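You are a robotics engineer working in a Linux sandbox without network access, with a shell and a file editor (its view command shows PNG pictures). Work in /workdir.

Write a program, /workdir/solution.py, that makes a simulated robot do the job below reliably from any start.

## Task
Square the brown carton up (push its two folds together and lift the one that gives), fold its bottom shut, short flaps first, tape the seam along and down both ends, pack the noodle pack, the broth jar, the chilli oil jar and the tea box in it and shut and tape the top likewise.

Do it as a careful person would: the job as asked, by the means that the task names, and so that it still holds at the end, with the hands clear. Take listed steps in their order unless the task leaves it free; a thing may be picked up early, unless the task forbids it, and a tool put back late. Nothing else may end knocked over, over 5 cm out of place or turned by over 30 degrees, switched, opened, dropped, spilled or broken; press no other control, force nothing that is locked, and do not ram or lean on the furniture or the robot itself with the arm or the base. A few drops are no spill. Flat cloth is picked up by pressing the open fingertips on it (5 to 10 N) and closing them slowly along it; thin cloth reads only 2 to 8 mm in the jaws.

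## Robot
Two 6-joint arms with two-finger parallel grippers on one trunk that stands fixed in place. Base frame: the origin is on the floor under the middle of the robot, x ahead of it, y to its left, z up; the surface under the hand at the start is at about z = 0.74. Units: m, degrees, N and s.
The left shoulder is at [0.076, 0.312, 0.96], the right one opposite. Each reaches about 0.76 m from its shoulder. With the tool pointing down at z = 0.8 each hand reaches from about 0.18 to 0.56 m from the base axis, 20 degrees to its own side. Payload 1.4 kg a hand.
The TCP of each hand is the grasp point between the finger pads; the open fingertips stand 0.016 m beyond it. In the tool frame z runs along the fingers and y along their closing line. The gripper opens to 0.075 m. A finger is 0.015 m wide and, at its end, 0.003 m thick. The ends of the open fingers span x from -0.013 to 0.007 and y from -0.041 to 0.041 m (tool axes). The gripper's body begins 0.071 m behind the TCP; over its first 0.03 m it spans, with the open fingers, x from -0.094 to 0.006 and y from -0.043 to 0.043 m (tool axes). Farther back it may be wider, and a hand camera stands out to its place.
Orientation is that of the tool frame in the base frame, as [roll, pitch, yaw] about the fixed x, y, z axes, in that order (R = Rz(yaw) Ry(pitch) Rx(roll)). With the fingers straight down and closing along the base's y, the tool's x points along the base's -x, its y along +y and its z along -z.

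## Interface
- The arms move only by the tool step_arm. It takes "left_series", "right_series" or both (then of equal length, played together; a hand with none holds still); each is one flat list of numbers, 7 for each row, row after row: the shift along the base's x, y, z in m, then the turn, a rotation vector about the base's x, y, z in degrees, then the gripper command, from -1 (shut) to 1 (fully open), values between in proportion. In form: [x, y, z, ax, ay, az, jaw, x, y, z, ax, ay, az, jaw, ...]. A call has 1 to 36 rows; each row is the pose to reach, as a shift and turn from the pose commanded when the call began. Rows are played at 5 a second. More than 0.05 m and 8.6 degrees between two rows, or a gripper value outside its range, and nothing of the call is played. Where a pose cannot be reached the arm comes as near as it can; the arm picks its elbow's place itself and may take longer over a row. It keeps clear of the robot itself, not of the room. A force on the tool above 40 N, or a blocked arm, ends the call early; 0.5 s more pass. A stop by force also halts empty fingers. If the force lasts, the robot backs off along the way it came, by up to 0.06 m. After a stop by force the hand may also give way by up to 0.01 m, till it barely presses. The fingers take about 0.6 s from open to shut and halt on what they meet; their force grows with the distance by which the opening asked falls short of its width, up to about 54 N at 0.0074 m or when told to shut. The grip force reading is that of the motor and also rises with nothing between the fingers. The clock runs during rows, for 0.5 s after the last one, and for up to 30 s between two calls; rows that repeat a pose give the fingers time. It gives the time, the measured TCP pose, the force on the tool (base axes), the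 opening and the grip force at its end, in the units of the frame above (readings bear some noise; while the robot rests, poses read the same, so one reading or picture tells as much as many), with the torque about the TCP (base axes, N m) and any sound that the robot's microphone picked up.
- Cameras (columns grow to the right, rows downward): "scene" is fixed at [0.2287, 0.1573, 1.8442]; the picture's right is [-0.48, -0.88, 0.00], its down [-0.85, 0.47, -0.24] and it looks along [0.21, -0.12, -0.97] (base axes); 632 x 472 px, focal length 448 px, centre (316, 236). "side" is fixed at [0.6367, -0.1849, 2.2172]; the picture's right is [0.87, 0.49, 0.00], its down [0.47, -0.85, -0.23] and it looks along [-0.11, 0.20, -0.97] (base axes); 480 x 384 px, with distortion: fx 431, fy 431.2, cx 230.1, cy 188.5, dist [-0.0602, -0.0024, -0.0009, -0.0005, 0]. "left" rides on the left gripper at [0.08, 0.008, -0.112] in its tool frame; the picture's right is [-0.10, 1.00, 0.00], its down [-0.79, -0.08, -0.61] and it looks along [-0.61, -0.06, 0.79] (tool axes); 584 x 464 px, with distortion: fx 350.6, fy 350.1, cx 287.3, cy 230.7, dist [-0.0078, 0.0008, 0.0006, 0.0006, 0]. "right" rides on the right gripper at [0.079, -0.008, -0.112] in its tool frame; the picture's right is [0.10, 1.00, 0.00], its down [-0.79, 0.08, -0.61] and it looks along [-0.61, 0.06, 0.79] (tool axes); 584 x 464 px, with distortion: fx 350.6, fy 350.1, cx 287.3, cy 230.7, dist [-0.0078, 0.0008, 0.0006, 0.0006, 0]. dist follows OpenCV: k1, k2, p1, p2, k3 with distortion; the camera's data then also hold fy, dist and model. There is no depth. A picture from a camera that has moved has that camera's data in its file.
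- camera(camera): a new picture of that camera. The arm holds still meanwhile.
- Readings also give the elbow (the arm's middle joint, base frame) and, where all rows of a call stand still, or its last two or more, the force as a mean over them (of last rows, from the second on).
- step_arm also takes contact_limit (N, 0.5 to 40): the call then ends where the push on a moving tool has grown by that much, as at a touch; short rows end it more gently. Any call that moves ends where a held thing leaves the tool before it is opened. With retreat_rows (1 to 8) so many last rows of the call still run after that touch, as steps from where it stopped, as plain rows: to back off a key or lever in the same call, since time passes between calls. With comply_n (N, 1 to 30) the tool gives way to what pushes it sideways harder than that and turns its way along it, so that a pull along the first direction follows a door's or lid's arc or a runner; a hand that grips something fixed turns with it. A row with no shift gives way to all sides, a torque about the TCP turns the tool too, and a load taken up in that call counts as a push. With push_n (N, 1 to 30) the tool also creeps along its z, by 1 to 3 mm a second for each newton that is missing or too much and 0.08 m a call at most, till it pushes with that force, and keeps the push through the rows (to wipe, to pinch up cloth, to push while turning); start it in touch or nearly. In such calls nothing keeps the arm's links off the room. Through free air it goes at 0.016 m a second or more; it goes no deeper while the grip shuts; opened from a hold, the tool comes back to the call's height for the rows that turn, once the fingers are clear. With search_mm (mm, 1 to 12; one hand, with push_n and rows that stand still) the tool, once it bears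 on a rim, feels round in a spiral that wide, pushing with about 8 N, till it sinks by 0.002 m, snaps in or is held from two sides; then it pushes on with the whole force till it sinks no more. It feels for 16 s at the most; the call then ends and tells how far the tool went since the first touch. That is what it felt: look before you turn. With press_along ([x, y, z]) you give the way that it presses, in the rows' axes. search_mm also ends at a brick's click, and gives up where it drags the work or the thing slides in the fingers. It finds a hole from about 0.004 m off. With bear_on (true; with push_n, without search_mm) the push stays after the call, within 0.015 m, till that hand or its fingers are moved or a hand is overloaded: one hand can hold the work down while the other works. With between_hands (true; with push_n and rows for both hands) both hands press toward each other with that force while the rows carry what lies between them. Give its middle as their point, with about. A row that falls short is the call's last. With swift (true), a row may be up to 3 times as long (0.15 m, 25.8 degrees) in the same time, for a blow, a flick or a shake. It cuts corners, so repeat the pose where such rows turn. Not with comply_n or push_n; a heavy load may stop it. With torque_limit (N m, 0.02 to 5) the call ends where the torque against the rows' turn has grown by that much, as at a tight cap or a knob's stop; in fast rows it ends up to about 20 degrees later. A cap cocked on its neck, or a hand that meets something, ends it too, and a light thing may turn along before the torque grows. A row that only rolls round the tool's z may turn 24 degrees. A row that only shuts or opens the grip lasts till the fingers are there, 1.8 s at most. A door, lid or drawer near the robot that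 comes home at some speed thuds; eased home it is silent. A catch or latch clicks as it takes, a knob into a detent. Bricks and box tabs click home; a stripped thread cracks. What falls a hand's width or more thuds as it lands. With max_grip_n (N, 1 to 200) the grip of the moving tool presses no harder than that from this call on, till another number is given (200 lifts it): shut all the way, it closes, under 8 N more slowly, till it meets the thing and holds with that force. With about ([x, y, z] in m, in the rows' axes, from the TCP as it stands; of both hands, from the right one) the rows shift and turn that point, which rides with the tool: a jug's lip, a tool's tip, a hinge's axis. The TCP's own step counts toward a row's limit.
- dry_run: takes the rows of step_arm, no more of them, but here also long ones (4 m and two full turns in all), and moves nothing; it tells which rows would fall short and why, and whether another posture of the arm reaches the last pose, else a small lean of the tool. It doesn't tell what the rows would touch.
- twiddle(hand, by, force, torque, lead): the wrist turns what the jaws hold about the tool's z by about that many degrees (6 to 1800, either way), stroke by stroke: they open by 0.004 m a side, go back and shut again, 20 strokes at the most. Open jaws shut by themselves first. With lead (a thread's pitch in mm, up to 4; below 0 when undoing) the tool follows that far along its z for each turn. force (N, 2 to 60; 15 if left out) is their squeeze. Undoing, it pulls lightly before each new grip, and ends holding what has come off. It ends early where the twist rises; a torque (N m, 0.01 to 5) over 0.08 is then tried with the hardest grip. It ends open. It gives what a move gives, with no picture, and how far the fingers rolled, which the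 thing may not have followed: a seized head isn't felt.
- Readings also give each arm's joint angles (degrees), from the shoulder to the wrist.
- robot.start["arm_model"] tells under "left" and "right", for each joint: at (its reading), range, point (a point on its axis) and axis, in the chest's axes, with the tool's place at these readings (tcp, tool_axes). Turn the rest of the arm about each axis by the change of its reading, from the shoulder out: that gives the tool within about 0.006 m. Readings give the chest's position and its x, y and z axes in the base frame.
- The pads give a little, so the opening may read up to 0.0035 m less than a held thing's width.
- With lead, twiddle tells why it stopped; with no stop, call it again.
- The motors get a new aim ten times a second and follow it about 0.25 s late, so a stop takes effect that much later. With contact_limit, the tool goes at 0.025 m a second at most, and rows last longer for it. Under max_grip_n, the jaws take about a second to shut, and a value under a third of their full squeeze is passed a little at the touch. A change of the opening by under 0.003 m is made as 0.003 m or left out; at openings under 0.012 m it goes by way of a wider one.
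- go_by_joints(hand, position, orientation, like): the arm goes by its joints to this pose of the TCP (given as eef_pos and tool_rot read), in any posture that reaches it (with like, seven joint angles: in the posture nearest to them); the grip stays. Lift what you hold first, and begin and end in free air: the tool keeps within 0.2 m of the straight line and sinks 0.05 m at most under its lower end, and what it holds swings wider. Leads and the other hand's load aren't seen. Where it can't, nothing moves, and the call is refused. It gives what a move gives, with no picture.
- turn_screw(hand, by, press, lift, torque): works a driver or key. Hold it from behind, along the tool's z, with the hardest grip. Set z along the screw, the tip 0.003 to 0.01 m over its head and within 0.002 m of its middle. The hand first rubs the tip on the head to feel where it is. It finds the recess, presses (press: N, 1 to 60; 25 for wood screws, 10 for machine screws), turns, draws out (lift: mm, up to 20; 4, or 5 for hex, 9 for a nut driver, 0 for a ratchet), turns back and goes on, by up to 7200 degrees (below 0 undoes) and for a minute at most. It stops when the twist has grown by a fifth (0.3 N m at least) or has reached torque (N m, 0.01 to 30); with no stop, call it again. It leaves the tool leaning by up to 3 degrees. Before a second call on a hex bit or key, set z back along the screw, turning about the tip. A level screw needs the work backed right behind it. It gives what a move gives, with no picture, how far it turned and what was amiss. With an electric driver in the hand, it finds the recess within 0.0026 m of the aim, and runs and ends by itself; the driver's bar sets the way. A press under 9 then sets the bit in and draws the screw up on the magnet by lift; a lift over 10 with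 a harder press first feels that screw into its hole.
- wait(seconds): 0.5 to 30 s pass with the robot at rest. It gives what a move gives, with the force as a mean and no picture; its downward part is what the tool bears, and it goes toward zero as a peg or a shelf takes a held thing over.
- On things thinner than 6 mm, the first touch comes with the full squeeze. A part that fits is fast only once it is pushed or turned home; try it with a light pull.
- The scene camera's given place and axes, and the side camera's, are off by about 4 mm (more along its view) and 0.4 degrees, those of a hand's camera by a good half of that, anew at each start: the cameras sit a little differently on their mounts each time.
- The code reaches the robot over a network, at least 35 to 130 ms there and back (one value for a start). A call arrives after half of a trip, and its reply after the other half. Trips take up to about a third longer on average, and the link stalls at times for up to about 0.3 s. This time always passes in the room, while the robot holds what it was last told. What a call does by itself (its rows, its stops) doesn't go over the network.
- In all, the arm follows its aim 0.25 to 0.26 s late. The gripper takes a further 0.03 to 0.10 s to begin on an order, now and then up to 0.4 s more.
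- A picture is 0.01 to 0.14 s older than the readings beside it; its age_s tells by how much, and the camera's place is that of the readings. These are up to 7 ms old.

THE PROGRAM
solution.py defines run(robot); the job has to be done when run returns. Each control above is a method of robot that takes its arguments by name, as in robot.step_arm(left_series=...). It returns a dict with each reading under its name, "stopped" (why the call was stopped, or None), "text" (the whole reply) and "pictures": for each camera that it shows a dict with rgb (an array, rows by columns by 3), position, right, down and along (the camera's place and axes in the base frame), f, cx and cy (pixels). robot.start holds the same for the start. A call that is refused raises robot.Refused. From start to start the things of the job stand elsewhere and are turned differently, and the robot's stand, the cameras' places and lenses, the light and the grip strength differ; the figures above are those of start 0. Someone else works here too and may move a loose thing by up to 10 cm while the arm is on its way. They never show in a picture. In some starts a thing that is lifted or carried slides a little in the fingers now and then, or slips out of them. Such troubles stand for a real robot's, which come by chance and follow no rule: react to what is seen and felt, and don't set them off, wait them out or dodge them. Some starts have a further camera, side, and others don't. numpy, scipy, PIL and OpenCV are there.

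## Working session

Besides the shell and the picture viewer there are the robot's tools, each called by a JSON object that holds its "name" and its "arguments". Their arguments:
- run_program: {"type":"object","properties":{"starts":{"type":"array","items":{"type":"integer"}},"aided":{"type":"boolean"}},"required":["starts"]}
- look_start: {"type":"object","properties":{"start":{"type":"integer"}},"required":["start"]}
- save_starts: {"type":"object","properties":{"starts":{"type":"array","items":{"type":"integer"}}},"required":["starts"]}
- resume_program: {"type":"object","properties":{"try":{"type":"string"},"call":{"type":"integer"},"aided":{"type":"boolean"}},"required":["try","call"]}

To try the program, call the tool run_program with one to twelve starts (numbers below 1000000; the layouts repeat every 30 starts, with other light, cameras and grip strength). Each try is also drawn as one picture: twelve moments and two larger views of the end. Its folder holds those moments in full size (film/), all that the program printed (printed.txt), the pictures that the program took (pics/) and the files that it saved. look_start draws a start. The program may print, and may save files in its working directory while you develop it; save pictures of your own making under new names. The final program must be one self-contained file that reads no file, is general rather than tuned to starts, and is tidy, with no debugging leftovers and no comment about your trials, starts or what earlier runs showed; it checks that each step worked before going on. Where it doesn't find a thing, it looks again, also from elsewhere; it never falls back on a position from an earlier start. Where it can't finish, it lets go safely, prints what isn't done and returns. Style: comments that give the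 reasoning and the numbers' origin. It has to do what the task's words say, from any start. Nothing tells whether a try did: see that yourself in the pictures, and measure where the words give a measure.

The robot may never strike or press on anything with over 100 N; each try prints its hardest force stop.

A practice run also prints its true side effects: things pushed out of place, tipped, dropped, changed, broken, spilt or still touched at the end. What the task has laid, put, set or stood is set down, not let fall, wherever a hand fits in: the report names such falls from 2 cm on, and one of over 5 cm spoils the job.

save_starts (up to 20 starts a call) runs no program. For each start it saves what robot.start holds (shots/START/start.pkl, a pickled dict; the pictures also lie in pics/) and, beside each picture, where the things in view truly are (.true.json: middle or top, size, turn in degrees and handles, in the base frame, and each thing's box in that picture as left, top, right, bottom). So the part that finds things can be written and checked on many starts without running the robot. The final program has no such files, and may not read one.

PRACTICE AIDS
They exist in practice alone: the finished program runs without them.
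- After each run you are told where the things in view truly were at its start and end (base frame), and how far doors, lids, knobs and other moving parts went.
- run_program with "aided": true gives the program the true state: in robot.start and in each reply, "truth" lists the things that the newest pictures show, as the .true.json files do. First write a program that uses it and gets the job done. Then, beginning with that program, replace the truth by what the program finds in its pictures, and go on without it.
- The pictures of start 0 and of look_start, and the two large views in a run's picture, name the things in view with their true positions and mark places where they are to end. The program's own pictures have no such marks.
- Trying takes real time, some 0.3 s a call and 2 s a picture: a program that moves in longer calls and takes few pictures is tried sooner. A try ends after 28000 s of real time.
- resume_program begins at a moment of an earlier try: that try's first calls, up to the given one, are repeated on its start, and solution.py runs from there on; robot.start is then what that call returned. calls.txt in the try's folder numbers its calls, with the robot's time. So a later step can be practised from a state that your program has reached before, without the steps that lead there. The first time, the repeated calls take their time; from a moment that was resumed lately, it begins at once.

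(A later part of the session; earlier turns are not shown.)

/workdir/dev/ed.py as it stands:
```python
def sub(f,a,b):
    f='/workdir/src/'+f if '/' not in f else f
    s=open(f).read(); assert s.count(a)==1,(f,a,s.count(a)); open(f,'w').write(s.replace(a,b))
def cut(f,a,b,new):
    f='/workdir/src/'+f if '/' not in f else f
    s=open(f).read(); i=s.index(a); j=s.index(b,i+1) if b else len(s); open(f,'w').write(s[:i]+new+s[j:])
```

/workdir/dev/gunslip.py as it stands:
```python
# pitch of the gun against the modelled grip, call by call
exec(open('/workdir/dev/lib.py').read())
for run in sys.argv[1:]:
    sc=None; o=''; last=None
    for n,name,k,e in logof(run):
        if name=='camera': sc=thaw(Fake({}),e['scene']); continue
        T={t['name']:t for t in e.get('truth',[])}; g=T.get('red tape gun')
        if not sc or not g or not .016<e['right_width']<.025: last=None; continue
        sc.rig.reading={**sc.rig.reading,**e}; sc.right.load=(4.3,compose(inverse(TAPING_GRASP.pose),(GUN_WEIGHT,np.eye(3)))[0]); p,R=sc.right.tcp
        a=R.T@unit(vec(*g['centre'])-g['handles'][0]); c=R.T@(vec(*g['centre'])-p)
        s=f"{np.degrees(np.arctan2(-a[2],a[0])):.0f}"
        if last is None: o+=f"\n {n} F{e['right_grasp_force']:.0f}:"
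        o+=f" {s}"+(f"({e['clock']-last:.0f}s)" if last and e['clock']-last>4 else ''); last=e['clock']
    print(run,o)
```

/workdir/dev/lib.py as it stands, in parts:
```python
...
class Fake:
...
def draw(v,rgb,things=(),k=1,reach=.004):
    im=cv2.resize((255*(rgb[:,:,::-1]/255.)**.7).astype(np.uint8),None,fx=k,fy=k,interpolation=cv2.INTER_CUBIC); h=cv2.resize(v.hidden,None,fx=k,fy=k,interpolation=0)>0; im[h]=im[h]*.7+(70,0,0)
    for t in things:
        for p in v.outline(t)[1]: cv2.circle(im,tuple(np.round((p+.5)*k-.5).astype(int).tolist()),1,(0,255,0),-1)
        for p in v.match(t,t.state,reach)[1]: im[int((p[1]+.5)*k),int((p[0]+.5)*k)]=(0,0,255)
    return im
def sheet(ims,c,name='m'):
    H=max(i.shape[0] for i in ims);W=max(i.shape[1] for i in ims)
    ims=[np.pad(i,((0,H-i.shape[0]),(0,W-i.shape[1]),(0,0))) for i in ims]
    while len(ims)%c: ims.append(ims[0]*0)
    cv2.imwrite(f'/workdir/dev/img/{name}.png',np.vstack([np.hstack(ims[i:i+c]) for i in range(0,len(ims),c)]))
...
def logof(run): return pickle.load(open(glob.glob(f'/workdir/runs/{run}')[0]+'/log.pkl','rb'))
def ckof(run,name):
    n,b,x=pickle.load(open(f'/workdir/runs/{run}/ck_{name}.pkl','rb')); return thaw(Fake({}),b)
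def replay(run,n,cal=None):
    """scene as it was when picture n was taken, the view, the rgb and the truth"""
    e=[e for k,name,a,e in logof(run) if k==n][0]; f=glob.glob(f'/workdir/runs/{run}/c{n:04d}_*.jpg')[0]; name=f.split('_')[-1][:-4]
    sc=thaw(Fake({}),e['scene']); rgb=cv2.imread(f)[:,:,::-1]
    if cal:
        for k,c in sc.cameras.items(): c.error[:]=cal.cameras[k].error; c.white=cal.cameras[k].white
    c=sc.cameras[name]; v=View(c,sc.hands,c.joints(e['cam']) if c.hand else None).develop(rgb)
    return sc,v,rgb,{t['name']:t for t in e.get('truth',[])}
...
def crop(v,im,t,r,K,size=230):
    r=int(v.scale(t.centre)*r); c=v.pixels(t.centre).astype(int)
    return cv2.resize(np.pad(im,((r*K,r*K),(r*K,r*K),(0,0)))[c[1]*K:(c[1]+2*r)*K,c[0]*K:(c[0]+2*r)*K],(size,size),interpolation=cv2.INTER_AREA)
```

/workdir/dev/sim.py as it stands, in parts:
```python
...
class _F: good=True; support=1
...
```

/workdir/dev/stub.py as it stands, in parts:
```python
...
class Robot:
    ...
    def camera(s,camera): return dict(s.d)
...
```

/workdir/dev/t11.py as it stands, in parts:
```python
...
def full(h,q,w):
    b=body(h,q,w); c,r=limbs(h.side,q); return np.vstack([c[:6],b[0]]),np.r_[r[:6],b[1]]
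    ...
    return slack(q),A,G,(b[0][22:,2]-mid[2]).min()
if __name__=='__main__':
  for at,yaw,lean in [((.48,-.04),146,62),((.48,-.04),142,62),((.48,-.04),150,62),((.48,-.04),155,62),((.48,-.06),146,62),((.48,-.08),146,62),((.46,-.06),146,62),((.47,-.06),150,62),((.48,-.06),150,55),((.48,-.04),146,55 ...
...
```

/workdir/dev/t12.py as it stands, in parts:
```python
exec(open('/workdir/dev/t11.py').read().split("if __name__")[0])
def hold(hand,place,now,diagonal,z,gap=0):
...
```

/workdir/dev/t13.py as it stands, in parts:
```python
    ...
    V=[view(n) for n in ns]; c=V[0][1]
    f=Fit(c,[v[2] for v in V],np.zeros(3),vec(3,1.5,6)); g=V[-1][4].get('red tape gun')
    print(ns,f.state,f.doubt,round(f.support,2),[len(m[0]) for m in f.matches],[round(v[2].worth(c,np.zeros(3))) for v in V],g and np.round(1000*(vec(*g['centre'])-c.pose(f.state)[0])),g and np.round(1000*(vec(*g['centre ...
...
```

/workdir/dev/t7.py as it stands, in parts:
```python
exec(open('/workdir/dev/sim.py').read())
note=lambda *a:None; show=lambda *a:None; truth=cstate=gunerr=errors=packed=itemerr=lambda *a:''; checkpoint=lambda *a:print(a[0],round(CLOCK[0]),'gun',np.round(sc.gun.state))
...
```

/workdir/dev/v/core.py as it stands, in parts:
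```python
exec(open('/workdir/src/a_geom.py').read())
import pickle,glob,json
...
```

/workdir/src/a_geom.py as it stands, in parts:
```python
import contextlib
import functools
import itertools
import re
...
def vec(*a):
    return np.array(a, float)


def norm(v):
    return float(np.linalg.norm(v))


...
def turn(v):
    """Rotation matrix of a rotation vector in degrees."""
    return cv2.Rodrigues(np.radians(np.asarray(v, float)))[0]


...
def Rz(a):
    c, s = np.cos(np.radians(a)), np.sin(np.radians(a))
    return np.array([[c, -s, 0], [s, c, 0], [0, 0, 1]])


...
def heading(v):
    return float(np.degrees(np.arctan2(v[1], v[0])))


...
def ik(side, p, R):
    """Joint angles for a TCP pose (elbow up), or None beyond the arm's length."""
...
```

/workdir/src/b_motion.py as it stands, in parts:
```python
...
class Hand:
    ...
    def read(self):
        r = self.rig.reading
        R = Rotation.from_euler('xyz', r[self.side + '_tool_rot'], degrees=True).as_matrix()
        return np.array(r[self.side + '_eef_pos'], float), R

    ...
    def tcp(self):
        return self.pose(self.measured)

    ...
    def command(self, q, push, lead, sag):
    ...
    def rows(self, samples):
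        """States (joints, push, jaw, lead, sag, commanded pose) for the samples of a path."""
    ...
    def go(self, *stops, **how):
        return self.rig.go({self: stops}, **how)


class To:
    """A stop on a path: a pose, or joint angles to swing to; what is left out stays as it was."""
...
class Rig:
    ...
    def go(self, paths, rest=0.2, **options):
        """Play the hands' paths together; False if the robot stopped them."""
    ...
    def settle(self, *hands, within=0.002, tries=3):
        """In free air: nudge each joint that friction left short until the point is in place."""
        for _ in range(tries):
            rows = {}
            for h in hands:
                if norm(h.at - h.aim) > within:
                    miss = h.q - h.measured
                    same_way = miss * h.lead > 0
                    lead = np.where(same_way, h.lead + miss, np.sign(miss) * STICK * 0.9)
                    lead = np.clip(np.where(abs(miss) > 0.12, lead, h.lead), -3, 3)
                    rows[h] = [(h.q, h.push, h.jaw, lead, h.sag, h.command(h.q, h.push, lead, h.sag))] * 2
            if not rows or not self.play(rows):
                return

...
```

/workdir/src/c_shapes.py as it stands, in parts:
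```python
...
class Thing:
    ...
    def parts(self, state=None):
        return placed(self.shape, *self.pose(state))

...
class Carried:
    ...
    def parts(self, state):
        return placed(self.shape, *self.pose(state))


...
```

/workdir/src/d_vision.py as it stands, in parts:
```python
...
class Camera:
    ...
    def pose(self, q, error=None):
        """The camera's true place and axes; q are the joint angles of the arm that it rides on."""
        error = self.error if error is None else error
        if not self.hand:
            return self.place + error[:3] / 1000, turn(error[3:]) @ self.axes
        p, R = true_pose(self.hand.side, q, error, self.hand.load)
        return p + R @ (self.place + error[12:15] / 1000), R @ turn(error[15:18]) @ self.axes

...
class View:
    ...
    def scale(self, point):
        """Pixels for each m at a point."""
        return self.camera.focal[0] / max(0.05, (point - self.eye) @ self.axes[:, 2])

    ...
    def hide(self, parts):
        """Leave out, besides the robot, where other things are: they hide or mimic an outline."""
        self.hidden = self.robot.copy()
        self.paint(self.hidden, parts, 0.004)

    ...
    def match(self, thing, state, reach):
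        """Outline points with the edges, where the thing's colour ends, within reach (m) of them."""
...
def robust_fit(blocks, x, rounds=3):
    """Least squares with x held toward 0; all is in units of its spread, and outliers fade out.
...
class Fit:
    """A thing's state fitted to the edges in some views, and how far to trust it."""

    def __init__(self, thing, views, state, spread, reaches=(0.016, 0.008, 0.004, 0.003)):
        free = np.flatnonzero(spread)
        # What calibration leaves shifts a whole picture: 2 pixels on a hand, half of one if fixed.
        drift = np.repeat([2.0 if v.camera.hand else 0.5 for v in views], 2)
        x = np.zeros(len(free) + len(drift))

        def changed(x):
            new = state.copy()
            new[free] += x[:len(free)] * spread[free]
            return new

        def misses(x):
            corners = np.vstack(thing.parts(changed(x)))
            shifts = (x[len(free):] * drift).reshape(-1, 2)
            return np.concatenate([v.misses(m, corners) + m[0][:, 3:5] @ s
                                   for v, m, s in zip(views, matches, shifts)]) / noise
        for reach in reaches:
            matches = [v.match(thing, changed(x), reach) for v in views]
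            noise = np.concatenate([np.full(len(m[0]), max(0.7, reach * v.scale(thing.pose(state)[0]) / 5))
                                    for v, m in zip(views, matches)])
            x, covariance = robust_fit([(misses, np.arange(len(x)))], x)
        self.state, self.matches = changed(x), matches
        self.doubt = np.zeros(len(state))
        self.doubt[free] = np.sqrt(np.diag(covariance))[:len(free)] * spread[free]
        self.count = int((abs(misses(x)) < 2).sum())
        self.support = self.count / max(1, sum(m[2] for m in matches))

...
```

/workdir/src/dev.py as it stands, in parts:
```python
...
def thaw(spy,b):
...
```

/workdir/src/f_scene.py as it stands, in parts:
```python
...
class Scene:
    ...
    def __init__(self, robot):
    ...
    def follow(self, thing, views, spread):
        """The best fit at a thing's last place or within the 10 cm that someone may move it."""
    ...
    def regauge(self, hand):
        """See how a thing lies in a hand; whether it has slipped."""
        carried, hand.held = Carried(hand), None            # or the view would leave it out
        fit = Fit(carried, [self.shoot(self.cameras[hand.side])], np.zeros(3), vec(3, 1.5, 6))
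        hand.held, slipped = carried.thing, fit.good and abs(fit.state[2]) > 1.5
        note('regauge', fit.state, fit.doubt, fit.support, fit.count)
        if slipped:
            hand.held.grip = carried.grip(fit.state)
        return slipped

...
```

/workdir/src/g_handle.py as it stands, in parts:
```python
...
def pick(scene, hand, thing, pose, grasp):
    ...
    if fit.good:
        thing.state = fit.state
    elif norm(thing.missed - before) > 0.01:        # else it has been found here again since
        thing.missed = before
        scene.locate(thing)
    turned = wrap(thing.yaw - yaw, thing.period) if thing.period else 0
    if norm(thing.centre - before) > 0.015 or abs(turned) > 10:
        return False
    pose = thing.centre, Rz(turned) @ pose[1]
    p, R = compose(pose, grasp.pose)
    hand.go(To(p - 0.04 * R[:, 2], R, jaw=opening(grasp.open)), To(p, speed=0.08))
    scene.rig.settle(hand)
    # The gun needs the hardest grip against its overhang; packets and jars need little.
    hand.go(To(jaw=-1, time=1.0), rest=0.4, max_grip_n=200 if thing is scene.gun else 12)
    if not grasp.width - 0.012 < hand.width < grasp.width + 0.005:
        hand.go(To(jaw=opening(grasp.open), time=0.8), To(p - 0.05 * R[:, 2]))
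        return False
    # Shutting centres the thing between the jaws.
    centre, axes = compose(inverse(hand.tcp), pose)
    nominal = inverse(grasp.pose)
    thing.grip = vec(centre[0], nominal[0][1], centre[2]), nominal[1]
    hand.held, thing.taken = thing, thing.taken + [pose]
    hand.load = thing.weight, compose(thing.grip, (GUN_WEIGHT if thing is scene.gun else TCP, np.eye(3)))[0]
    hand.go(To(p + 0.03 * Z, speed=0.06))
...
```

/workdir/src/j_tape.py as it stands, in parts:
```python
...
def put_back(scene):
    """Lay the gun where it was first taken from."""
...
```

```bash
cd /workdir; for s in 1 2 3 5; do echo "--- $s"; grep -E "regauge|^cut|^taped|^face|in slot|\| noo|radius" runs/080_start$s/notes.txt | sed 's/ ([0-9]*) [a-z ]* \[.*//' | cut -c1-210; done; sed -n '/== longs/,/== taped/p' runs/080_start1/notes.txt | grep -v "^(.*bottom up" | cut -c1-90 | head -40
```

```text
--- 1
radius 137.41085560736374 [  -5.238 -110.927   81.79 ] [ 2.769 -0.452 -0.654]
regauge [-2.783 -0.376 -3.007] [0.846 1.225 1.071] 0.9210526315789473 35
taped False 0.3333333333333333
regauge [ 0.727  0.702 -4.199] [0.886 1.233 1.061] 0.8888888888888888 32
cut True
taped True 1.0
face lying -0.17394829 -0.19131443 0.0
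face upright -0.17394829 -0.58354163 1.0
--- 2
radius 136.6708155958256 [  -9.515 -112.807   80.38 ] [-4.098 -2.219 -0.306]
regauge [ 0.066 -0.206 -0.235] [0.875 1.418 1.641] 0.7837837837837838 29
cut True
taped True 1.0
face lying -0.17560953 -0.18045518 0.0
face upright -0.17560953 -0.751107 0.75
in slot noodle pack 0.0
in slot broth jar 0.08
in slot chilli oil jar 0.04
in slot tea box 0.0
[0.351, 0.003, 0.748] -91.0 | noo 10,29,20 tilt 0 yaw -2 | bro -86,-2,32 tilt 0 | chi -28,-40,27 tilt 6 | tea 39,-37,29 tilt 0 yaw 0
regauge [-0.826 -0.362  0.195] [0.909 1.403 1.646] 0.8055555555555556 29
cut True
taped True 1.0
--- 3
radius 138.16446838182767 [  -1.587 -119.388   70.758] [-0.391 -0.694 -0.686]
regauge [-2.052  0.106 -3.544] [0.89  1.233 1.003] 0.918918918918919 34
cut True
taped True 1.0
face lying -0.17934605 -0.20580107 0.0
face upright -0.17934605 -0.6673342 1.0
in slot noodle pack 0.0
in slot broth jar 0.04
in slot chilli oil jar 0.04
in slot tea box 0.0
[0.356, -0.002, 0.748] -89.0 | noo 14,24,20 tilt 0 yaw -6 | bro -78,-3,32 tilt 0 | chi -18,-39,27 tilt 6 | tea 38,-30,29 tilt 8 yaw -1
regauge [ 3.059  1.08  -4.455] [0.846 1.252 1.186] 0.9142857142857143 32
cut True
taped True 1.0
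--- 5
radius 137.84612336268316 [  -0.697 -106.657   90.556] [-3.721 -2.67   0.211]
regauge [-3.282  0.055 -3.07 ] [0.878 1.253 1.147] 0.8611111111111112 31
cut True
taped True 1.0
face lying -0.17276761 -0.1994453 0.08333333333333333
face upright -0.17276761 -0.6075803 0.9166666666666666
in slot noodle pack 0.12
in slot broth jar 0.04
in slot chilli oil jar 0.08
in slot tea box 0.0
[0.354, 0.002, 0.748] -88.0 | noo 11,21,20 tilt 0 yaw -3 | bro -84,-4,32 tilt 0 | chi -23,-36,25 tilt 0 | tea 37,-39,29 tilt 0 yaw -1
regauge [-2.831  0.139 -2.457] [0.822 1.22  1.077] 0.9166666666666666 33
cut True
taped True 1.0
== longs call 248 t=484 cpu=32
  (292) STOP stopped in row 4 (right hand): the held thing left the tool; the commanded po
regauge [-2.783 -0.376 -3.007] [0.846 1.225 1.071] 0.9210526315789473 35
gun e(s,l,z) [ 0  1 -7] handle [-2  5  0] tilt 86
(324) astride |l [ 0.436 -0.012  0.905] e[-4  3  0] F[  1.5  -0.9 -14.5]
-122,-1,-58 F4.5,1.7 gun e(s,l,z) [-2  0 -5] handle [-1  6 -1] tilt 86  91 in [0.474, -0.0
-121,-1,-16 F4.6,2.4 R gun e(s,l,z) [-3  1 -5] handle [0 6 0] tilt 86  91 in [0.474, -0.03
-72,3,21 F0.8,-6.9 R R SNAP gun e(s,l,z) [-1  1 -3] handle [-1  5  0] tilt 88  91 in [0.47
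sight side 1.0
taped False 0.3333333333333333 (340) bottom up [475, -34, -26, 90, 54, 97, 55, 93, 0, 0, 0
regauge [ 0.727  0.702 -4.199] [0.886 1.233 1.061] 0.8888888888888888 32
gun e(s,l,z) [ 1  2 -7] handle [-2  4  0] tilt 87
(365) astride |l [ 0.431 -0.012  0.906] e[-9  4  1] F[  2.8  -1.4 -16. ] w0.0338
-122,-1,-56 F4.4,1.1 gun e(s,l,z) [-3  1 -5] handle [0 5 0] tilt 87  91 in [0.474, -0.034,
-121,0,-3 F4.7,-0.3 R gun e(s,l,z) [-2  0 -4] handle [0 5 1] tilt 88  91 in [0.474, -0.034
-74,1,21 F0.9,-7.1 R gun e(s,l,z) [-1  2 -2] handle [-1  4  0] tilt 88  91 in [0.474, -0.0
96,-5,14 F1.1,-6.2 R R R R gun e(s,l,z) [-5  1  4] handle [0 5 0] tilt 87  91 in [0.474, -
127,1,-6 F-5.5,-0.3 R gun e(s,l,z) [1 3 0] handle [0 2 1] tilt 89  91 in [0.474, -0.034, 0
128,-0,-55 F-5.5,-0.4 R gun e(s,l,z) [1 2 2] handle [-1  4  1] tilt 89  91 in [0.474, -0.0
126,4,-48 F-5.1,-0.8 gun e(s,l,z) [1 3 0] handle [-1  3  1] tilt 90  91 in [0.474, -0.034,
126,4,-47 F-5.4,-1.3 SNAP gun e(s,l,z) [1 3 0] handle [-1  4  2] tilt 89  91 in [0.474, -0
cut True
sight side 1.0
taped True 1.0 (387) bottom up [476, -35, -26, 90, 90, 90, 90, 90, 0, 0, 0, 0] shear 91 in
== taped call 387 t=712 cpu=42
```

View /workdir/runs/080_start2/film.png

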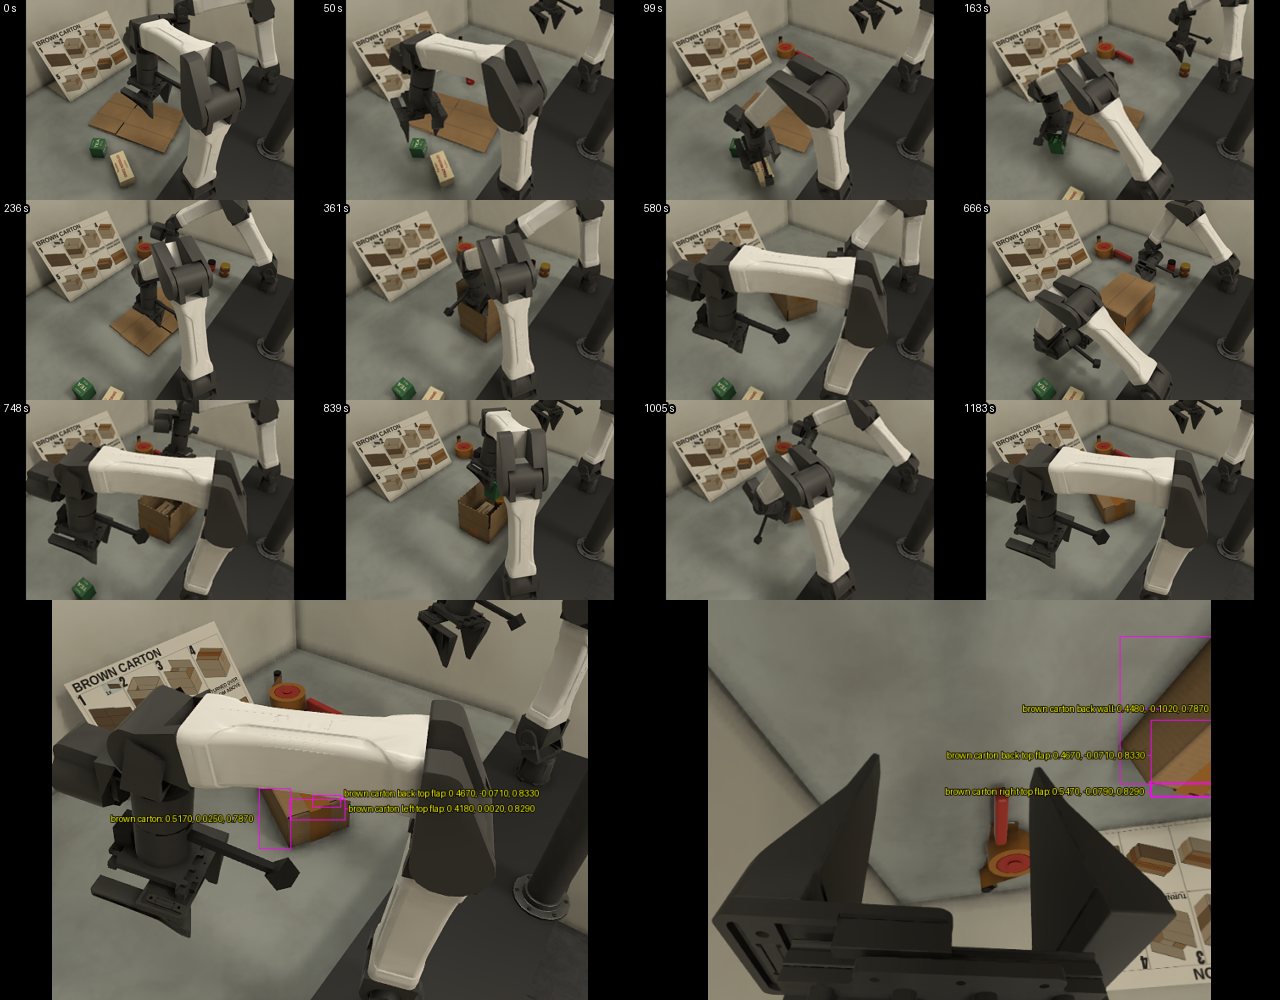

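```bash
cd /workdir && cat dev/lg.py; python3 dev/gunslip.py 080_start1 080_start2 080_start3 080_start5 | cut -c1-130; python3 dev/lg.py 080_start1 286 296 | cut -c1-260; python3 dev/lg.py 080_start1 444 460 | cut -c1-260
```

```text
# lg.py run a b : compact log of calls a..b
import re
exec(open('/workdir/dev/lib.py').read())
for n,name,k,e in logof(sys.argv[1]):
    if not int(sys.argv[2])<=n<=int(sys.argv[3]): continue
    T={t['name'].replace('brown carton ',''):t for t in e.get('truth',[])}
    o=f"{n} {name[:4]}"
    if name!='camera':
        o+=f" t{e['clock']:.0f}"
        for s in ('left','right'):
            if name=='step_arm' and s+'_series' not in k: continue
            o+=f" {s[0]}{np.round(np.array(e[s+'_eef_pos'])*1000).astype(int)} F{np.round(e[s+'_contact_force']).astype(int)}"
    for kk,v in T.items():
        if 'wall' in kk and 'now' in v: o+=f" sh{180-v['now'] if 'back' in kk else v['now']:.0f}"; break
    i=T.get('inside')
    if i: o+=f" in{np.round(np.array(i['top'])*1000).astype(int)} {i['yaw']:.0f}"
    o+=' '+' '.join(f"{''.join(w[0] for w in kk.split()[:2])}={v['now']:.0f}" for kk,v in sorted(T.items()) if 'flap' in kk and abs(v.get('now',0))>2.5)
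    print(re.sub(r' +',' ',o).replace('[ ','['))
080_start1 
 56 F51: -170 -170 -169 -169 -170 -170 -170
 261 F51: -168 -168 -168(4s) -168 -168 -169 -168
 291 F51: -14
 309 F52: -15 -15 -15(7s) -15 -14 -14 -14 -14 -15 -14(4s) -14 -14 -14 -14 -15 -15(6s) -15 -14 -14 -14 -15(6s) -15 -15 -15
 350 F51: -15 -15 -16(6s) -16 -16 -17 -17 -17 -17 -16 -16 -16 -16 -16 -16 -17(6s) -17(5s) -16(5s) -18(4s) -17 -17 -17 -17 -16 -16 
 394 F51: -10 -10 -10 -10 -10 -10 -10
080_start2 
 241 F50: -146 -146 -145 -145 -145
 262 F50: -15 -15 -15(7s) -14 -15 -15 -14(4s) -14 -14 -14 -15 -15 -15 -15(6s) -15(5s) -14(5s) -15(4s) -16 -15 -16 -15 -14 -15 -15 
 313 F51: -145 -144 -145 -145 -145 -144 -145
 578 F50: -138 -138 -138(6s) -138 -138 -138
 594 F50: -14 -15 -14(5s) -14 -15 -15 -14(4s) -14 -14 -14 -15 -15(6s) -14(6s) -14(5s) -15(4s) -15 -16 -15 -15 -15 -15 -15(6s) -15
 637 F50: -145 -144 -145(4s) -145 -145 -145 -145
080_start3 
 191 F50: -164 -162 -164 -165 -164
 206 F51: -15 -15 -16(8s) -16 -16 -15 -16 -15 -15 -16(4s) -16 -16 -16 -15 -15 -16(6s) -16(5s) -15(5s) -16(4s) -17 -16 -17 -16 -16 
 251 F49: -170 -170 -161 -163
 522 F50: -170 -170 -169(4s) -170 -169 -170
 539 F50: -14 -15 -18(6s) -17 -17 -17 -17 -17 -17 -17 -18 -17 -17 -17(6s) -17(5s) -17(5s) -18(4s) -18 -18 -17 -18 -18 -18 -17(6s) 
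 580 F50: -165 -165 -160(5s) -160 -160 -160 -162
080_start5 
 54 F52: -166 -165 -167 -166 -167 -167
 209 F53: -170 -170 -165(5s) -167
 229 F52: -15 -15 -15(6s) -15 -15 -15 -15 -15 -15 -14 -15 -15 -15 -15 -16(6s) -16(6s) -15(5s) -16(4s) -16 -16 -16 -16 -15 -16 -15 
 271 F53: -10 -9 -10(4s) -10 -10 -10
 582 F52: -14 -14 -14(6s) -15 -14 -15 -15 -15(4s) -15 -15 -15 -14 -15(6s) -15(6s) -15(5s) -15(4s) -15 -16 -15 -15 -15 -15 -14(6s) 
 626 F52: -9 -10
286 came sh91 in[475 -33 896] -26 bb=53 fb=53 lb=98 rb=99
287 step t537 r[329 -264 780] F[0 1 2] sh91 in[475 -33 896] -26 fb=53 lb=98 rb=99
288 step t538 r[329 -260 777] F[0 -1 3] sh91 in[475 -33 896] -26 fb=53 lb=98 rb=99
289 step t539 r[328 -260 777] F[0 0 3] sh91 in[475 -33 896] -26 fb=53 lb=98 rb=99
290 step t540 r[326 -262 775] F[0 0 2] sh91 in[475 -33 896] -26 fb=53 lb=98 rb=99
291 step t542 r[330 -263 775] F[0 0 4] sh91 in[475 -33 896] -26 fb=53 lb=98 rb=99
292 step t544 r[338 -268 831] F[-2 0 -3] sh91 in[475 -33 896] -26 bb=53 fb=53 lb=98 rb=99
293 step t545 r[340 -267 864] F[-1 0 -2] sh91 in[475 -33 896] -26 bb=53 fb=53 lb=98 rb=99
294 step t549 r[299 -388 1031] F[1 1 -2] sh91 in[475 -33 896] -26 bb=53 fb=53 lb=98 rb=99
295 came sh91 in[475 -33 896] -26 bb=53 fb=53 lb=98 rb=99
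296 came sh91 in[475 -33 896] -26 bb=53 fb=53 lb=98 rb=99
444 came sh91 in[356 1 748] -90 bb=91 fb=91 lb=98 rb=97
445 step t810 l[301 391 1031] F[-1 -1 -4] r[302 -390 1030] F[0 1 -3] sh91 in[356 1 748] -90 lb=98 rb=97
446 step t815 l[664 418 792] F[-9 -2 2] sh91 in[356 1 748] -90 rb=97
447 step t816 l[664 419 792] F[2 1 -2] sh91 in[356 1 748] -90 rb=97
448 step t817 l[663 419 791] F[7 2 -1] sh91 in[356 1 748] -90 rb=97
449 came sh91 in[356 1 748] -90 rb=97
450 came sh91 in[356 1 748] -90 rb=97
451 came sh91 in[356 1 748] -90 rb=97
452 step t821 l[298 389 1034] F[3 0 3] r[302 -390 1031] F[0 0 -2] sh91 in[356 1 748] -90 lb=98 rb=97
453 step t826 l[675 403 790] F[-11 -3 2] sh91 in[356 1 748] -90 rb=97
454 step t827 l[681 406 796] F[-12 -5 3] sh91 in[356 1 748] -90 rb=97
455 step t828 l[675 406 790] F[0 0 2] sh91 in[356 1 748] -90 rb=97
456 came sh91 in[356 1 748] -90 rb=97
457 step t830 l[720 405 779] F[-15 -3 4] sh91 in[356 1 748] -90 rb=97
458 step t831 l[718 404 777] F[-1 2 5] sh91 in[356 1 748] -90 rb=97
459 step t832 l[702 394 749] F[3 2 6] sh91 in[356 1 748] -90 rb=97
```

```bash
cd /workdir && cat > dev/t14.py <<'E'
exec(open('/workdir/dev/lib.py').read())
run,side,a,b=sys.argv[1],sys.argv[2],int(sys.argv[3]),int(sys.argv[4]); cmd=None
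for n,name,k,e in logof(run):
    if name=='camera':
        sc=thaw(Fake({}),e['scene']); cmd=getattr(sc.rig,side).cmd
        if a<=n<=b: print(n,k['camera'],'q',np.round(getattr(sc.rig,side).q,1),[(t['name'][:5],t['centre'],t['yaw']) for t in e.get('truth',[]) if sys.argv[5] in t['name']],[np.round(t.state) for t in sc.goods+[sc.gun] if sys.argv[5] in t.name])
        continue
    if side+'_series' in k and cmd is not None:
        r=np.array(k[side+'_series'][-7:]); cmd=(cmd[0]+r[:3],turn(r[3:6])@cmd[1])
        if a<=n<=b: print(n,len(k[side+'_series'])//7,'cmd',np.round(ik(side,*cmd),1),'is',np.delete(e[side+'_joint angles'],2),e[side+'_width'],[(t['centre'],t['yaw']) for t in e.get('truth',[]) if sys.argv[5] in t['name']],(e['stopped'] or '')[:50])
E
python3 dev/t14.py 080_start1 left 443 460 noodle; python3 - <<'E'
exec(open('/workdir/dev/lib.py').read())
sc=ckof('080_start1','upright'); print(sc.left.error, sc.sides)
E
```

```text
443 side q [ -4.6  51.6 109.7  45.7  14.9 -29. ] [('noodl', [0.727, 0.392, 0.761], 137.0)] [array([732., 392., 137.])]
444 scene q [ -4.6  51.6 109.7  45.7  14.9 -29. ] [('noodl', [0.727, 0.392, 0.761], 137.0)] [array([732., 392., 137.])]
445 16 cmd [-20.8  -3.   93.5  78.4  90.6   0. ] is [-20.2  -1.8  93.8  77.9  90.5  -0.7] 0.0 [([0.727, 0.392, 0.761], 137.0)] 
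446 17 cmd [-16.2  63.8  60.9  14.7  61.7 -29.9] is [-16.4  63.   61.   15.5  62.7 -29.2] 0.075 [([0.727, 0.392, 0.761], 137.0)] 
447 2 cmd [-16.8  61.9  62.3  14.7  61.5 -30. ] is [-16.5  62.9  61.1  15.4  62.5 -29.5] 0.075 [([0.727, 0.392, 0.761], 137.0)] 
448 2 cmd [-16.8  61.8  62.9  14.5  61.5 -28.8] is [-16.6  62.8  61.5  15.2  62.3 -29.4] 0.075 [([0.727, 0.392, 0.761], 137.0)] 
449 left q [-16.5  62.8  61.6  15.3  62.4 -29.3] [('noodl', [0.727, 0.392, 0.761], 137.0)] [array([732., 392., 137.])]
450 scene q [-16.5  62.8  61.6  15.3  62.4 -29.3] [('noodl', [0.727, 0.392, 0.761], 137.0)] [array([748., 385., 134.])]
451 side q [-16.5  62.8  61.6  15.3  62.4 -29.3] [('noodl', [0.727, 0.392, 0.761], 137.0)] [array([748., 385., 134.])]
452 12 cmd [-20.8  -3.   95.5  78.4  90.6   0. ] is [-20.1  -2.4  93.8  78.5  90.5  -0.5] 0.075 [([0.727, 0.392, 0.761], 137.0)] 
453 18 cmd [-13.7  64.5  60.   12.1  66.9 -23.8] is [-13.8  63.1  61.6  12.3  68.  -23.2] 0.075 [([0.727, 0.392, 0.761], 137.0)] 
454 2 cmd [-14.3  65.   59.1  13.3  66.5 -23.8] is [-14.   63.5  59.9  12.4  67.4 -23.3] 0.075 [([0.727, 0.392, 0.761], 137.0)] 
455 2 cmd [-14.3  65.   61.4  13.6  68.2 -23.8] is [-14.   63.5  60.9  12.7  68.1 -23.3] 0.075 [([0.727, 0.392, 0.761], 137.0)] 
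456 left q [-14.   63.5  60.7  12.7  67.6 -23.3] [('noodl', [0.727, 0.392, 0.761], 137.0)] [array([748., 385., 134.])]
457 5 cmd [-11.9  77.3  42.8  17.4  70.1 -20.7] is [-12.4  74.9  42.5  15.1  70.8 -21.6] 0.075 [([0.752, 0.383, 0.761], 122.0)] 
458 2 cmd [-11.8  78.3  44.2  19.   68.8 -20.3] is [-12.4  75.   42.7  15.1  70.8 -21.4] 0.075 [([0.752, 0.382, 0.761], 122.0)] 
459 2 cmd [-11.6  78.9  45.1  19.7  67.5 -20. ] is [-12.   76.4  43.8  17.4  70.  -21.1] 0.075 [([0.753, 0.381, 0.761], 122.0)] 
[-0.505 -0.03   0.337 -1.943 -2.432  1.055 -6.21   0.625  2.277  0.58  -0.617  0.258  2.07   1.971  2.319  0.189 -0.113 -0.05  -0.274] [-0.55, 0.55]
```

```bash
cd /workdir && cat > dev/t15.py <<'E'
# t15 run thingindex n... : fit overlay
exec(open('/workdir/dev/lib.py').read())
run=sys.argv[1]; ims=[]
for n in map(int,sys.argv[3:]):
    sc,v,rgb,T=replay(run,n); t=(sc.goods+[sc.gun,sc.carton])[int(sys.argv[2])]; v.hide(sc.parts(t)); s0=t.state.copy()
    f0=Fit(t,[v],t.state,t.spread); f=sc.follow(t,[v],t.spread); print(n,v.camera.name,s0[:3],'fit',f0.state[:3],f0.support,f0.count,f0.doubt[:3],'follow',f.state[:3],f.support,f.count,f.doubt[:3],f.good)
    t.state=f.state; K=1 if v.camera.hand else 4; im=draw(v,rgb,[t],K); ims.append(im if v.camera.hand else crop(v,im,t,.13,K,464))
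sheet(ims,2)
E
python3 dev/t15.py 080_start1 0 449 450
```

```text
449 left [731.996 392.251 137.033] fit [747.997 385.065 133.993] 0.5263157894736842 30 [2.481 1.405 0.81 ] follow [747.997 385.065 133.993] 0.5263157894736842 30 [2.481 1.405 0.81 ] True
450 scene [748.087 385.032 133.981] fit [729.026 387.134 136.235] 0.8253968253968254 52 [1.16  1.178 0.822] follow [729.026 387.134 136.235] 0.8253968253968254 52 [1.16  1.178 0.822] True
```

View /workdir/dev/img/m.png

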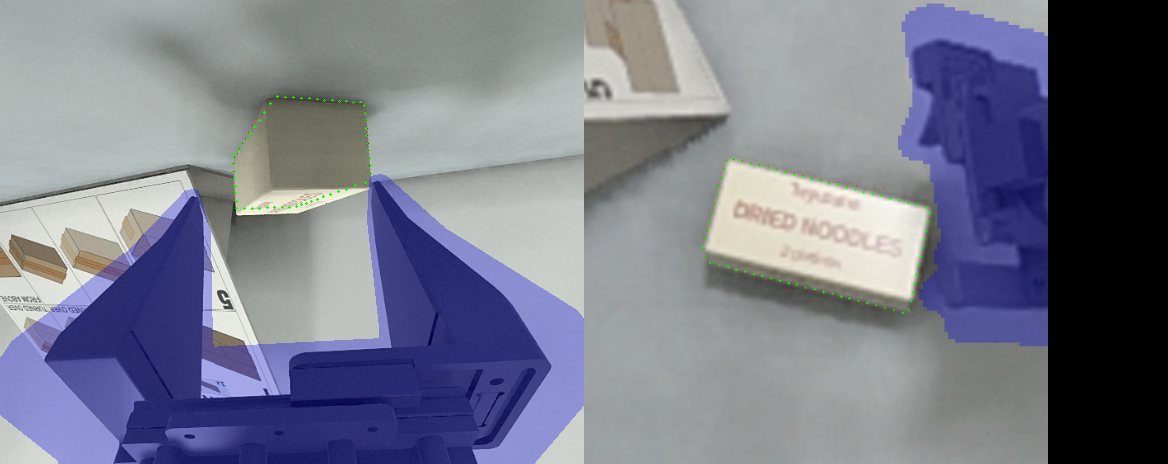

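```bash
cd /workdir && python3 - <<'E'
exec(open('dev/ed.py').read())
cut('d_vision.py',"    def __init__(self, thing, views, state, spread, reaches","        self.doubt = np.zeros(len(state))",'''    def __init__(self, thing, views, state, spread, sag=0.003):
        free, eyes, views = np.flatnonzero(spread), [v.eye for v in views], [copy.copy(v) for v in views]
        # What calibration leaves shifts a whole picture: 2 pixels on a hand, half of one if fixed.
        # A hand may also be lower than it seems, which from a low angle looks like a greater distance.
        drift = np.array([(2, 2, sag) if v.camera.hand else (0.5, 0.5, 0) for v in views])
        x = np.zeros(len(free) + drift.size)

        def changed(x):
            new = state.copy()
            new[free] += x[:len(free)] * spread[free]
            return new

        def drifts(x):
            return x[len(free):].reshape(-1, 3) * drift

        def misses(x):
            corners = np.vstack(thing.parts(changed(x)))
            return np.concatenate([v.misses(m, corners, (eye - d[2] * Z, v.axes)) + m[0][:, 3:5] @ d[:2]
                                   for v, eye, m, d in zip(views, eyes, matches, drifts(x))]) / noise
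        for reach in (0.016, 0.008, 0.004, 0.003):
            for v, eye, d in zip(views, eyes, drifts(x)):
                v.eye = eye - d[2] * Z
            matches = [v.match(thing, changed(x), reach) for v in views]
            noise = np.concatenate([np.full(len(m[0]), max(0.7, reach * v.scale(thing.pose(state)[0]) / 5))
                                    for v, m in zip(views, matches)])
            x, covariance = robust_fit([(misses, np.arange(len(x)))], x)
        self.state, self.matches, self.sag = changed(x), matches, drifts(x)[0, 2]
''')
sub('a_geom.py',"import contextlib\n","import contextlib\nimport copy\n")
sub('f_scene.py',"np.zeros(3), vec(3, 1.5, 6))","np.zeros(3), vec(3, 1.5, 6), sag=0)")
E
grep -n "reaches\|Fit(" src/*.py | cut -c1-150; cat > dev/t16.py <<'E'
# all close looks before a pick: error of the fit with and without sag
exec(open('/workdir/dev/lib.py').read())
R={}
for run in sys.argv[1:]:
    for n,name,k,e in logof(run):
        if name!='camera' or k['camera'] not in('left','right') or n<48: continue
        sc=thaw(Fake({}),e['scene']); h=getattr(sc.rig,k['camera'])
        if h.held or h.width<.07: continue
        c=[t for t in sc.goods+[sc.gun] if t in sc.known and norm(t.centre-h.tcp[0])<.13]
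        if not c: continue
        t=min(c,key=lambda t:norm(t.centre-h.tcp[0])); sc,v,rgb,T=replay(run,n); t=[x for x in sc.goods+[sc.gun] if x.name==t.name][0]; v.hide(sc.parts(t))
        tr=T.get(t.name,T.get('red tape gun') if t is sc.gun else None)
        if not tr: continue
        o=f"{run[4:]} {n} {t.name[:3]} tilt {np.degrees(np.arccos(-h.tcp[1][2,2])):.0f} prior {np.round(t.state[:2]-1000*vec(*tr['centre'])[:2]).astype(int)}"
        for sag in (0,.003):
            f=Fit(t,[v],t.state,t.spread,sag); o+=f" | {np.round(f.state[:2]-1000*vec(*tr['centre'])[:2]).astype(int)} s{f.support:.2f} d{f.doubt[:2].max():.1f}"+(f" sag {f.sag*1e3:.1f}" if sag else '')+('' if f.good else ' BAD')
        print(o)
E
python3 dev/t16.py 080_start1 080_start2 080_start3 080_start5
```

```text
src/d_vision.py:382:        matches.append(Fit(carton, [view], state, np.r_[30, 30, 5, np.zeros(9)], (0.02, 0.012)).matches[0])
src/f_scene.py:32:        """Take in where a thing was found. The table reaches on beyond it."""
src/f_scene.py:144:        fit = Fit(thing, views, thing.state, spread)
src/f_scene.py:149:        moved = Fit(thing, views, state, spread)
src/f_scene.py:166:                fit = Fit(thing, near, state, thing.spread)
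src/f_scene.py:216:        fit = Fit(carried, [self.shoot(self.cameras[hand.side])], np.zeros(3), vec(3, 1.5, 6), sag=0)
src/f_scene.py:248:            before = Fit(carton, views, carton.state, carton.spread)
start1 66 tea tilt 0 prior [ 5 -1] | [ 3 -2] s0.98 d1.0 | [ 3 -2] s0.98 d1.0 sag -0.5
start1 78 chi tilt 15 prior [ 2 -2] | [ 3 -5] s0.73 d1.0 | [ 3 -5] s0.73 d1.1 sag -0.3
start1 93 bro tilt 38 prior [ 2 -1] | [ 7 -1] s0.88 d1.1 | [ 7 -1] s0.90 d1.1 sag -1.4
start1 449 noo tilt 50 prior [5 0] | [21 -7] s0.53 d2.5 | [ 9 -2] s0.75 d1.5 sag 5.0
start1 456 noo tilt 50 prior [21 -7] | [16 -3] s0.55 d1.7 | [ 8 -2] s0.77 d1.2 sag 3.9
start2 51 noo tilt 15 prior [ 3 -1] | [2 1] s0.92 d0.8 | [2 1] s0.94 d0.8 sag 0.4
start2 63 bro tilt 0 prior [1 0] | [1 3] s0.91 d1.1 | [1 4] s0.93 d1.1 sag -2.5
start2 76 tea tilt 0 prior [2 0] | [ 2 -1] s1.00 d1.0 | [ 2 -1] s1.00 d1.0 sag -0.1
start2 89 chi tilt 0 prior [0 2] | [4 2] s0.89 d1.1 | [5 1] s0.82 d1.1 sag 2.4
start2 357 noo tilt 3 prior [ 3 -3] | [1 2] s0.70 d1.3 | [1 4] s0.84 d1.3 sag 3.6
start2 384 bro tilt 10 prior [ 9 -5] | [ 6 -2] s0.97 d1.0 | [ 6 -2] s0.97 d1.1 sag -0.7
start2 415 chi tilt 11 prior [1 3] | [3 0] s0.87 d1.2 | [ 2 -1] s0.85 d1.1 sag 1.9
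start2 449 tea tilt 12 prior [9 4] | [5 3] s1.00 d0.9 | [5 3] s1.00 d0.9 sag 0.7
start3 48 bro tilt 0 prior [-32  73] | [-32  73] s0.00 d40.0 BAD | [-32  73] s0.00 d40.0 sag 0.0 BAD
start3 51 bro tilt 0 prior [-3 -1] | [-5  0] s0.65 d1.1 | [-5  1] s0.96 d1.1 sag -4.5
start3 65 noo tilt 15 prior [-4 -1] | [-5  2] s0.97 d0.9 | [-5  2] s0.99 d0.9 sag -2.6
start3 291 noo tilt 3 prior [1 8] | [-8  3] s0.88 d1.4 | [-8  3] s0.85 d1.4 sag 0.3
start3 322 bro tilt 10 prior [ 0 -7] | [-3 -3] s0.68 d1.0 | [-2 -3] s0.98 d1.0 sag -3.9
start3 353 chi tilt 52 prior [-6  1] | [-6  0] s0.82 d1.3 | [-5  1] s0.82 d1.4 sag -2.4
start3 366 chi tilt 52 prior [-1 -6] | [ -8 -10] s0.69 d2.0 | [-7 -2] s0.92 d2.6 sag -3.7
start3 370 chi tilt 11 prior [-1 -6] | [-4 -1] s0.85 d1.1 | [-4 -2] s0.93 d1.1 sag -2.1
start3 400 tea tilt 38 prior [-6 -1] | [-5  4] s0.94 d1.2 | [-4  5] s1.00 d1.1 sag -2.9
start3 412 tea tilt 37 prior [-2  0] | [-8 -1] s0.98 d1.1 | [-9 -2] s1.00 d1.1 sag -2.7
start3 416 tea tilt 12 prior [-2  0] | [-6  0] s0.78 d1.0 | [-5  0] s0.98 d1.0 sag -4.0
start5 66 bro tilt 15 prior [2 3] | [1 0] s0.97 d1.0 | [1 0] s1.00 d1.0 sag -0.7
start5 81 chi tilt 38 prior [-1  4] | [-3  2] s0.74 d1.1 | [-3  2] s0.72 d1.2 sag -0.6
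start5 316 noo tilt 0 prior [1 1] | [2 3] s1.00 d0.9 | [2 3] s1.00 d0.9 sag 1.5
start5 329 noo tilt 3 prior [6 4] | [-1  2] s0.73 d1.4 | [-3  2] s0.93 d1.3 sag 3.8
start5 362 bro tilt 2 prior [-1 -2] | [1 0] s0.69 d1.1 | [ 0 -2] s0.89 d1.1 sag -4.0
start5 378 bro tilt 9 prior [0 3] | [-1  2] s0.60 d1.0 | [0 3] s1.00 d1.1 sag -5.9
start5 410 chi tilt 30 prior [-1  0] | [-4  1] s0.83 d1.3 | [-3  1] s0.89 d1.3 sag -2.9
start5 425 chi tilt 11 prior [ 3 -1] | [-3  2] s0.67 d1.1 | [-3  0] s0.95 d1.1 sag -4.5
start5 455 tea tilt 30 prior [1 0] | [5 1] s1.00 d1.1 | [5 1] s1.00 d1.1 sag -1.0
start5 471 tea tilt 12 prior [3 3] | [2 3] s0.98 d1.0 | [2 3] s1.00 d1.0 sag -1.9
```

```bash
cd /workdir && python3 - <<'E'
exec(open('dev/ed.py').read())
sub('d_vision.py',"state, spread, sag=0.003):","state, spread, sag=0.003, reaches=(0.016, 0.008, 0.004, 0.003)):")
sub('d_vision.py',"for reach in (0.016, 0.008, 0.004, 0.003):","for reach in reaches:")
sub('d_vision.py',"np.zeros(9)], (0.02, 0.012))","np.zeros(9)], 0, (0.02, 0.012))")
sub('g_handle.py',"    pose = thing.centre, Rz(turned) @ pose[1]\n","    pose = thing.centre + fit.good * 0.8 * fit.sag * Z, Rz(turned) @ pose[1]\n")
sub('g_handle.py',"""    scene.rig.settle(hand)
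    # The gun needs the hardest grip against its overhang; packets and jars need little.
    hand.go(To(jaw=-1, time=1.0), rest=0.4, max_grip_n=200 if thing is scene.gun else 12)
    if not grasp.width - 0.012 < hand.width < grasp.width + 0.005:
""","""    if norm(hand.at - hand.aim) < 0.016:            # else a finger has landed on it
        scene.rig.settle(hand)
        # The gun needs the hardest grip against its overhang; packets and jars need little.
        hand.go(To(jaw=-1, time=1.0), rest=0.4, max_grip_n=200 if thing is scene.gun else 12)
    if hand.jaw > -1 or not grasp.width - 0.012 < hand.width < grasp.width + 0.005:
""")
sub('b_motion.py',"""                    rows[h] = [(h.q, h.push, h.jaw, lead, h.sag, h.command(h.q, h.push, lead, h.sag))] * 2
""","""                    rows[h] = [(h.q, h.push, h.jaw, now, h.sag, h.command(h.q, h.push, now, h.sag))
                               for now in ((h.lead + lead) / 2, lead, lead)]
""")
E
cat > dev/t17.py <<'E'
# pick: miss after the approach
exec(open('/workdir/dev/lib.py').read())
for run in sys.argv[1:]:
    L=logof(run); o=[]
    for i,(n,name,k,e) in enumerate(L):
        if name=='step_arm' and 'max_grip_n' in k:
            j=i
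            while L[j][1]!='camera': j-=1
            s='left' if 'left_series' in k else 'right'
            a=L[j+1][3]; b=L[i-1][3]
            if i-j<6: o.append(round(1000*norm(vec(*a[s+'_eef_pos'])-b[s+'_eef_pos'])))
    print(run,o)
E
python3 dev/t17.py 080_start1 080_start2 080_start3 080_start5
cat > dev/t18.py <<'E'
exec(open('/workdir/dev/t11.py').read().split("if __name__")[0])
run='080_start5'; print([(n,k.get('camera')) for n,name,k,e in logof(run) if name=='camera'][-5:])
exec(open('/workdir/dev/sim.py').read())
note=lambda *a:None
e=[e for n,name,k,e in logof(run) if name=='camera'][-1]; sc=thaw(Fake({}),e['scene']); print(sc.gun.state,sc.gun.taken[0][0],heading(sc.gun.taken[0][1][:,0]),sc.sides)
try: put_back(sc)
except Stuck as x: print(x)
E
python3 dev/t18.py
```

```text
080_start1 [3, 3, 0, 0, 59, 12, 7, 3, 1, 3]
080_start2 [6, 4, 0, 8, 61, 8, 6, 5, 3, 5, 7, 1, 3, 2, 5]
080_start3 [1, 0, 62, 0, 5, 5, 3, 5, 2, 7, 3, 5, 0, 4, 5]
080_start5 [2, 0, 1, 60, 0, 1, 0, 0, 2, 7, 5, 3, 4, 10, 5, 2, 4]
[(615, 'side'), (616, 'side'), (617, 'scene'), (618, 'right'), (623, 'right')]Traceback (most recent call last):
  File "/workdir/dev/t18.py", line 5, in <module>
    e=[e for n,name,k,e in logof(run) if name=='camera'][-1]; sc=thaw(Fake({}),e['scene']); print(sc.gun.state,sc.gun.taken[0][0],heading(sc.gun.taken[0][1][:,0]),sc.sides)
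                           ~~~~~^^^^^
  File "<string>", line 23, in logof
IndexError: list index out of range
```

```bash
cd /workdir && sed -i 's/norm(hand.at - hand.aim) < 0.016: /norm(hand.at - hand.aim) < 0.018: /' src/g_handle.py && cat > dev/t18.py <<'E'
exec(open('/workdir/dev/sim.py').read())
note=lambda *a:None
e=[e for n,name,k,e in logof('080_start5') if name=='camera'][-1]; sc=thaw(Fake({}),e['scene']); print(sc.gun.state,sc.gun.taken[0][0],heading(sc.gun.taken[0][1][:,0]),sc.sides)
_F.sag=0
try: put_back(sc)
except Stuck as x: print(x)
E
python3 dev/t18.py
```

```text
[ 419.291 -462.417 -169.475] [ 0.655 -0.328  0.769] -12.594082929914002 [-0.55, 0.55]
no route right from [  3. 100.  29.] wallR:3@[ 84 -81  -5] to [ 16. 100.  30.] 
there is no clear way for the right arm
```

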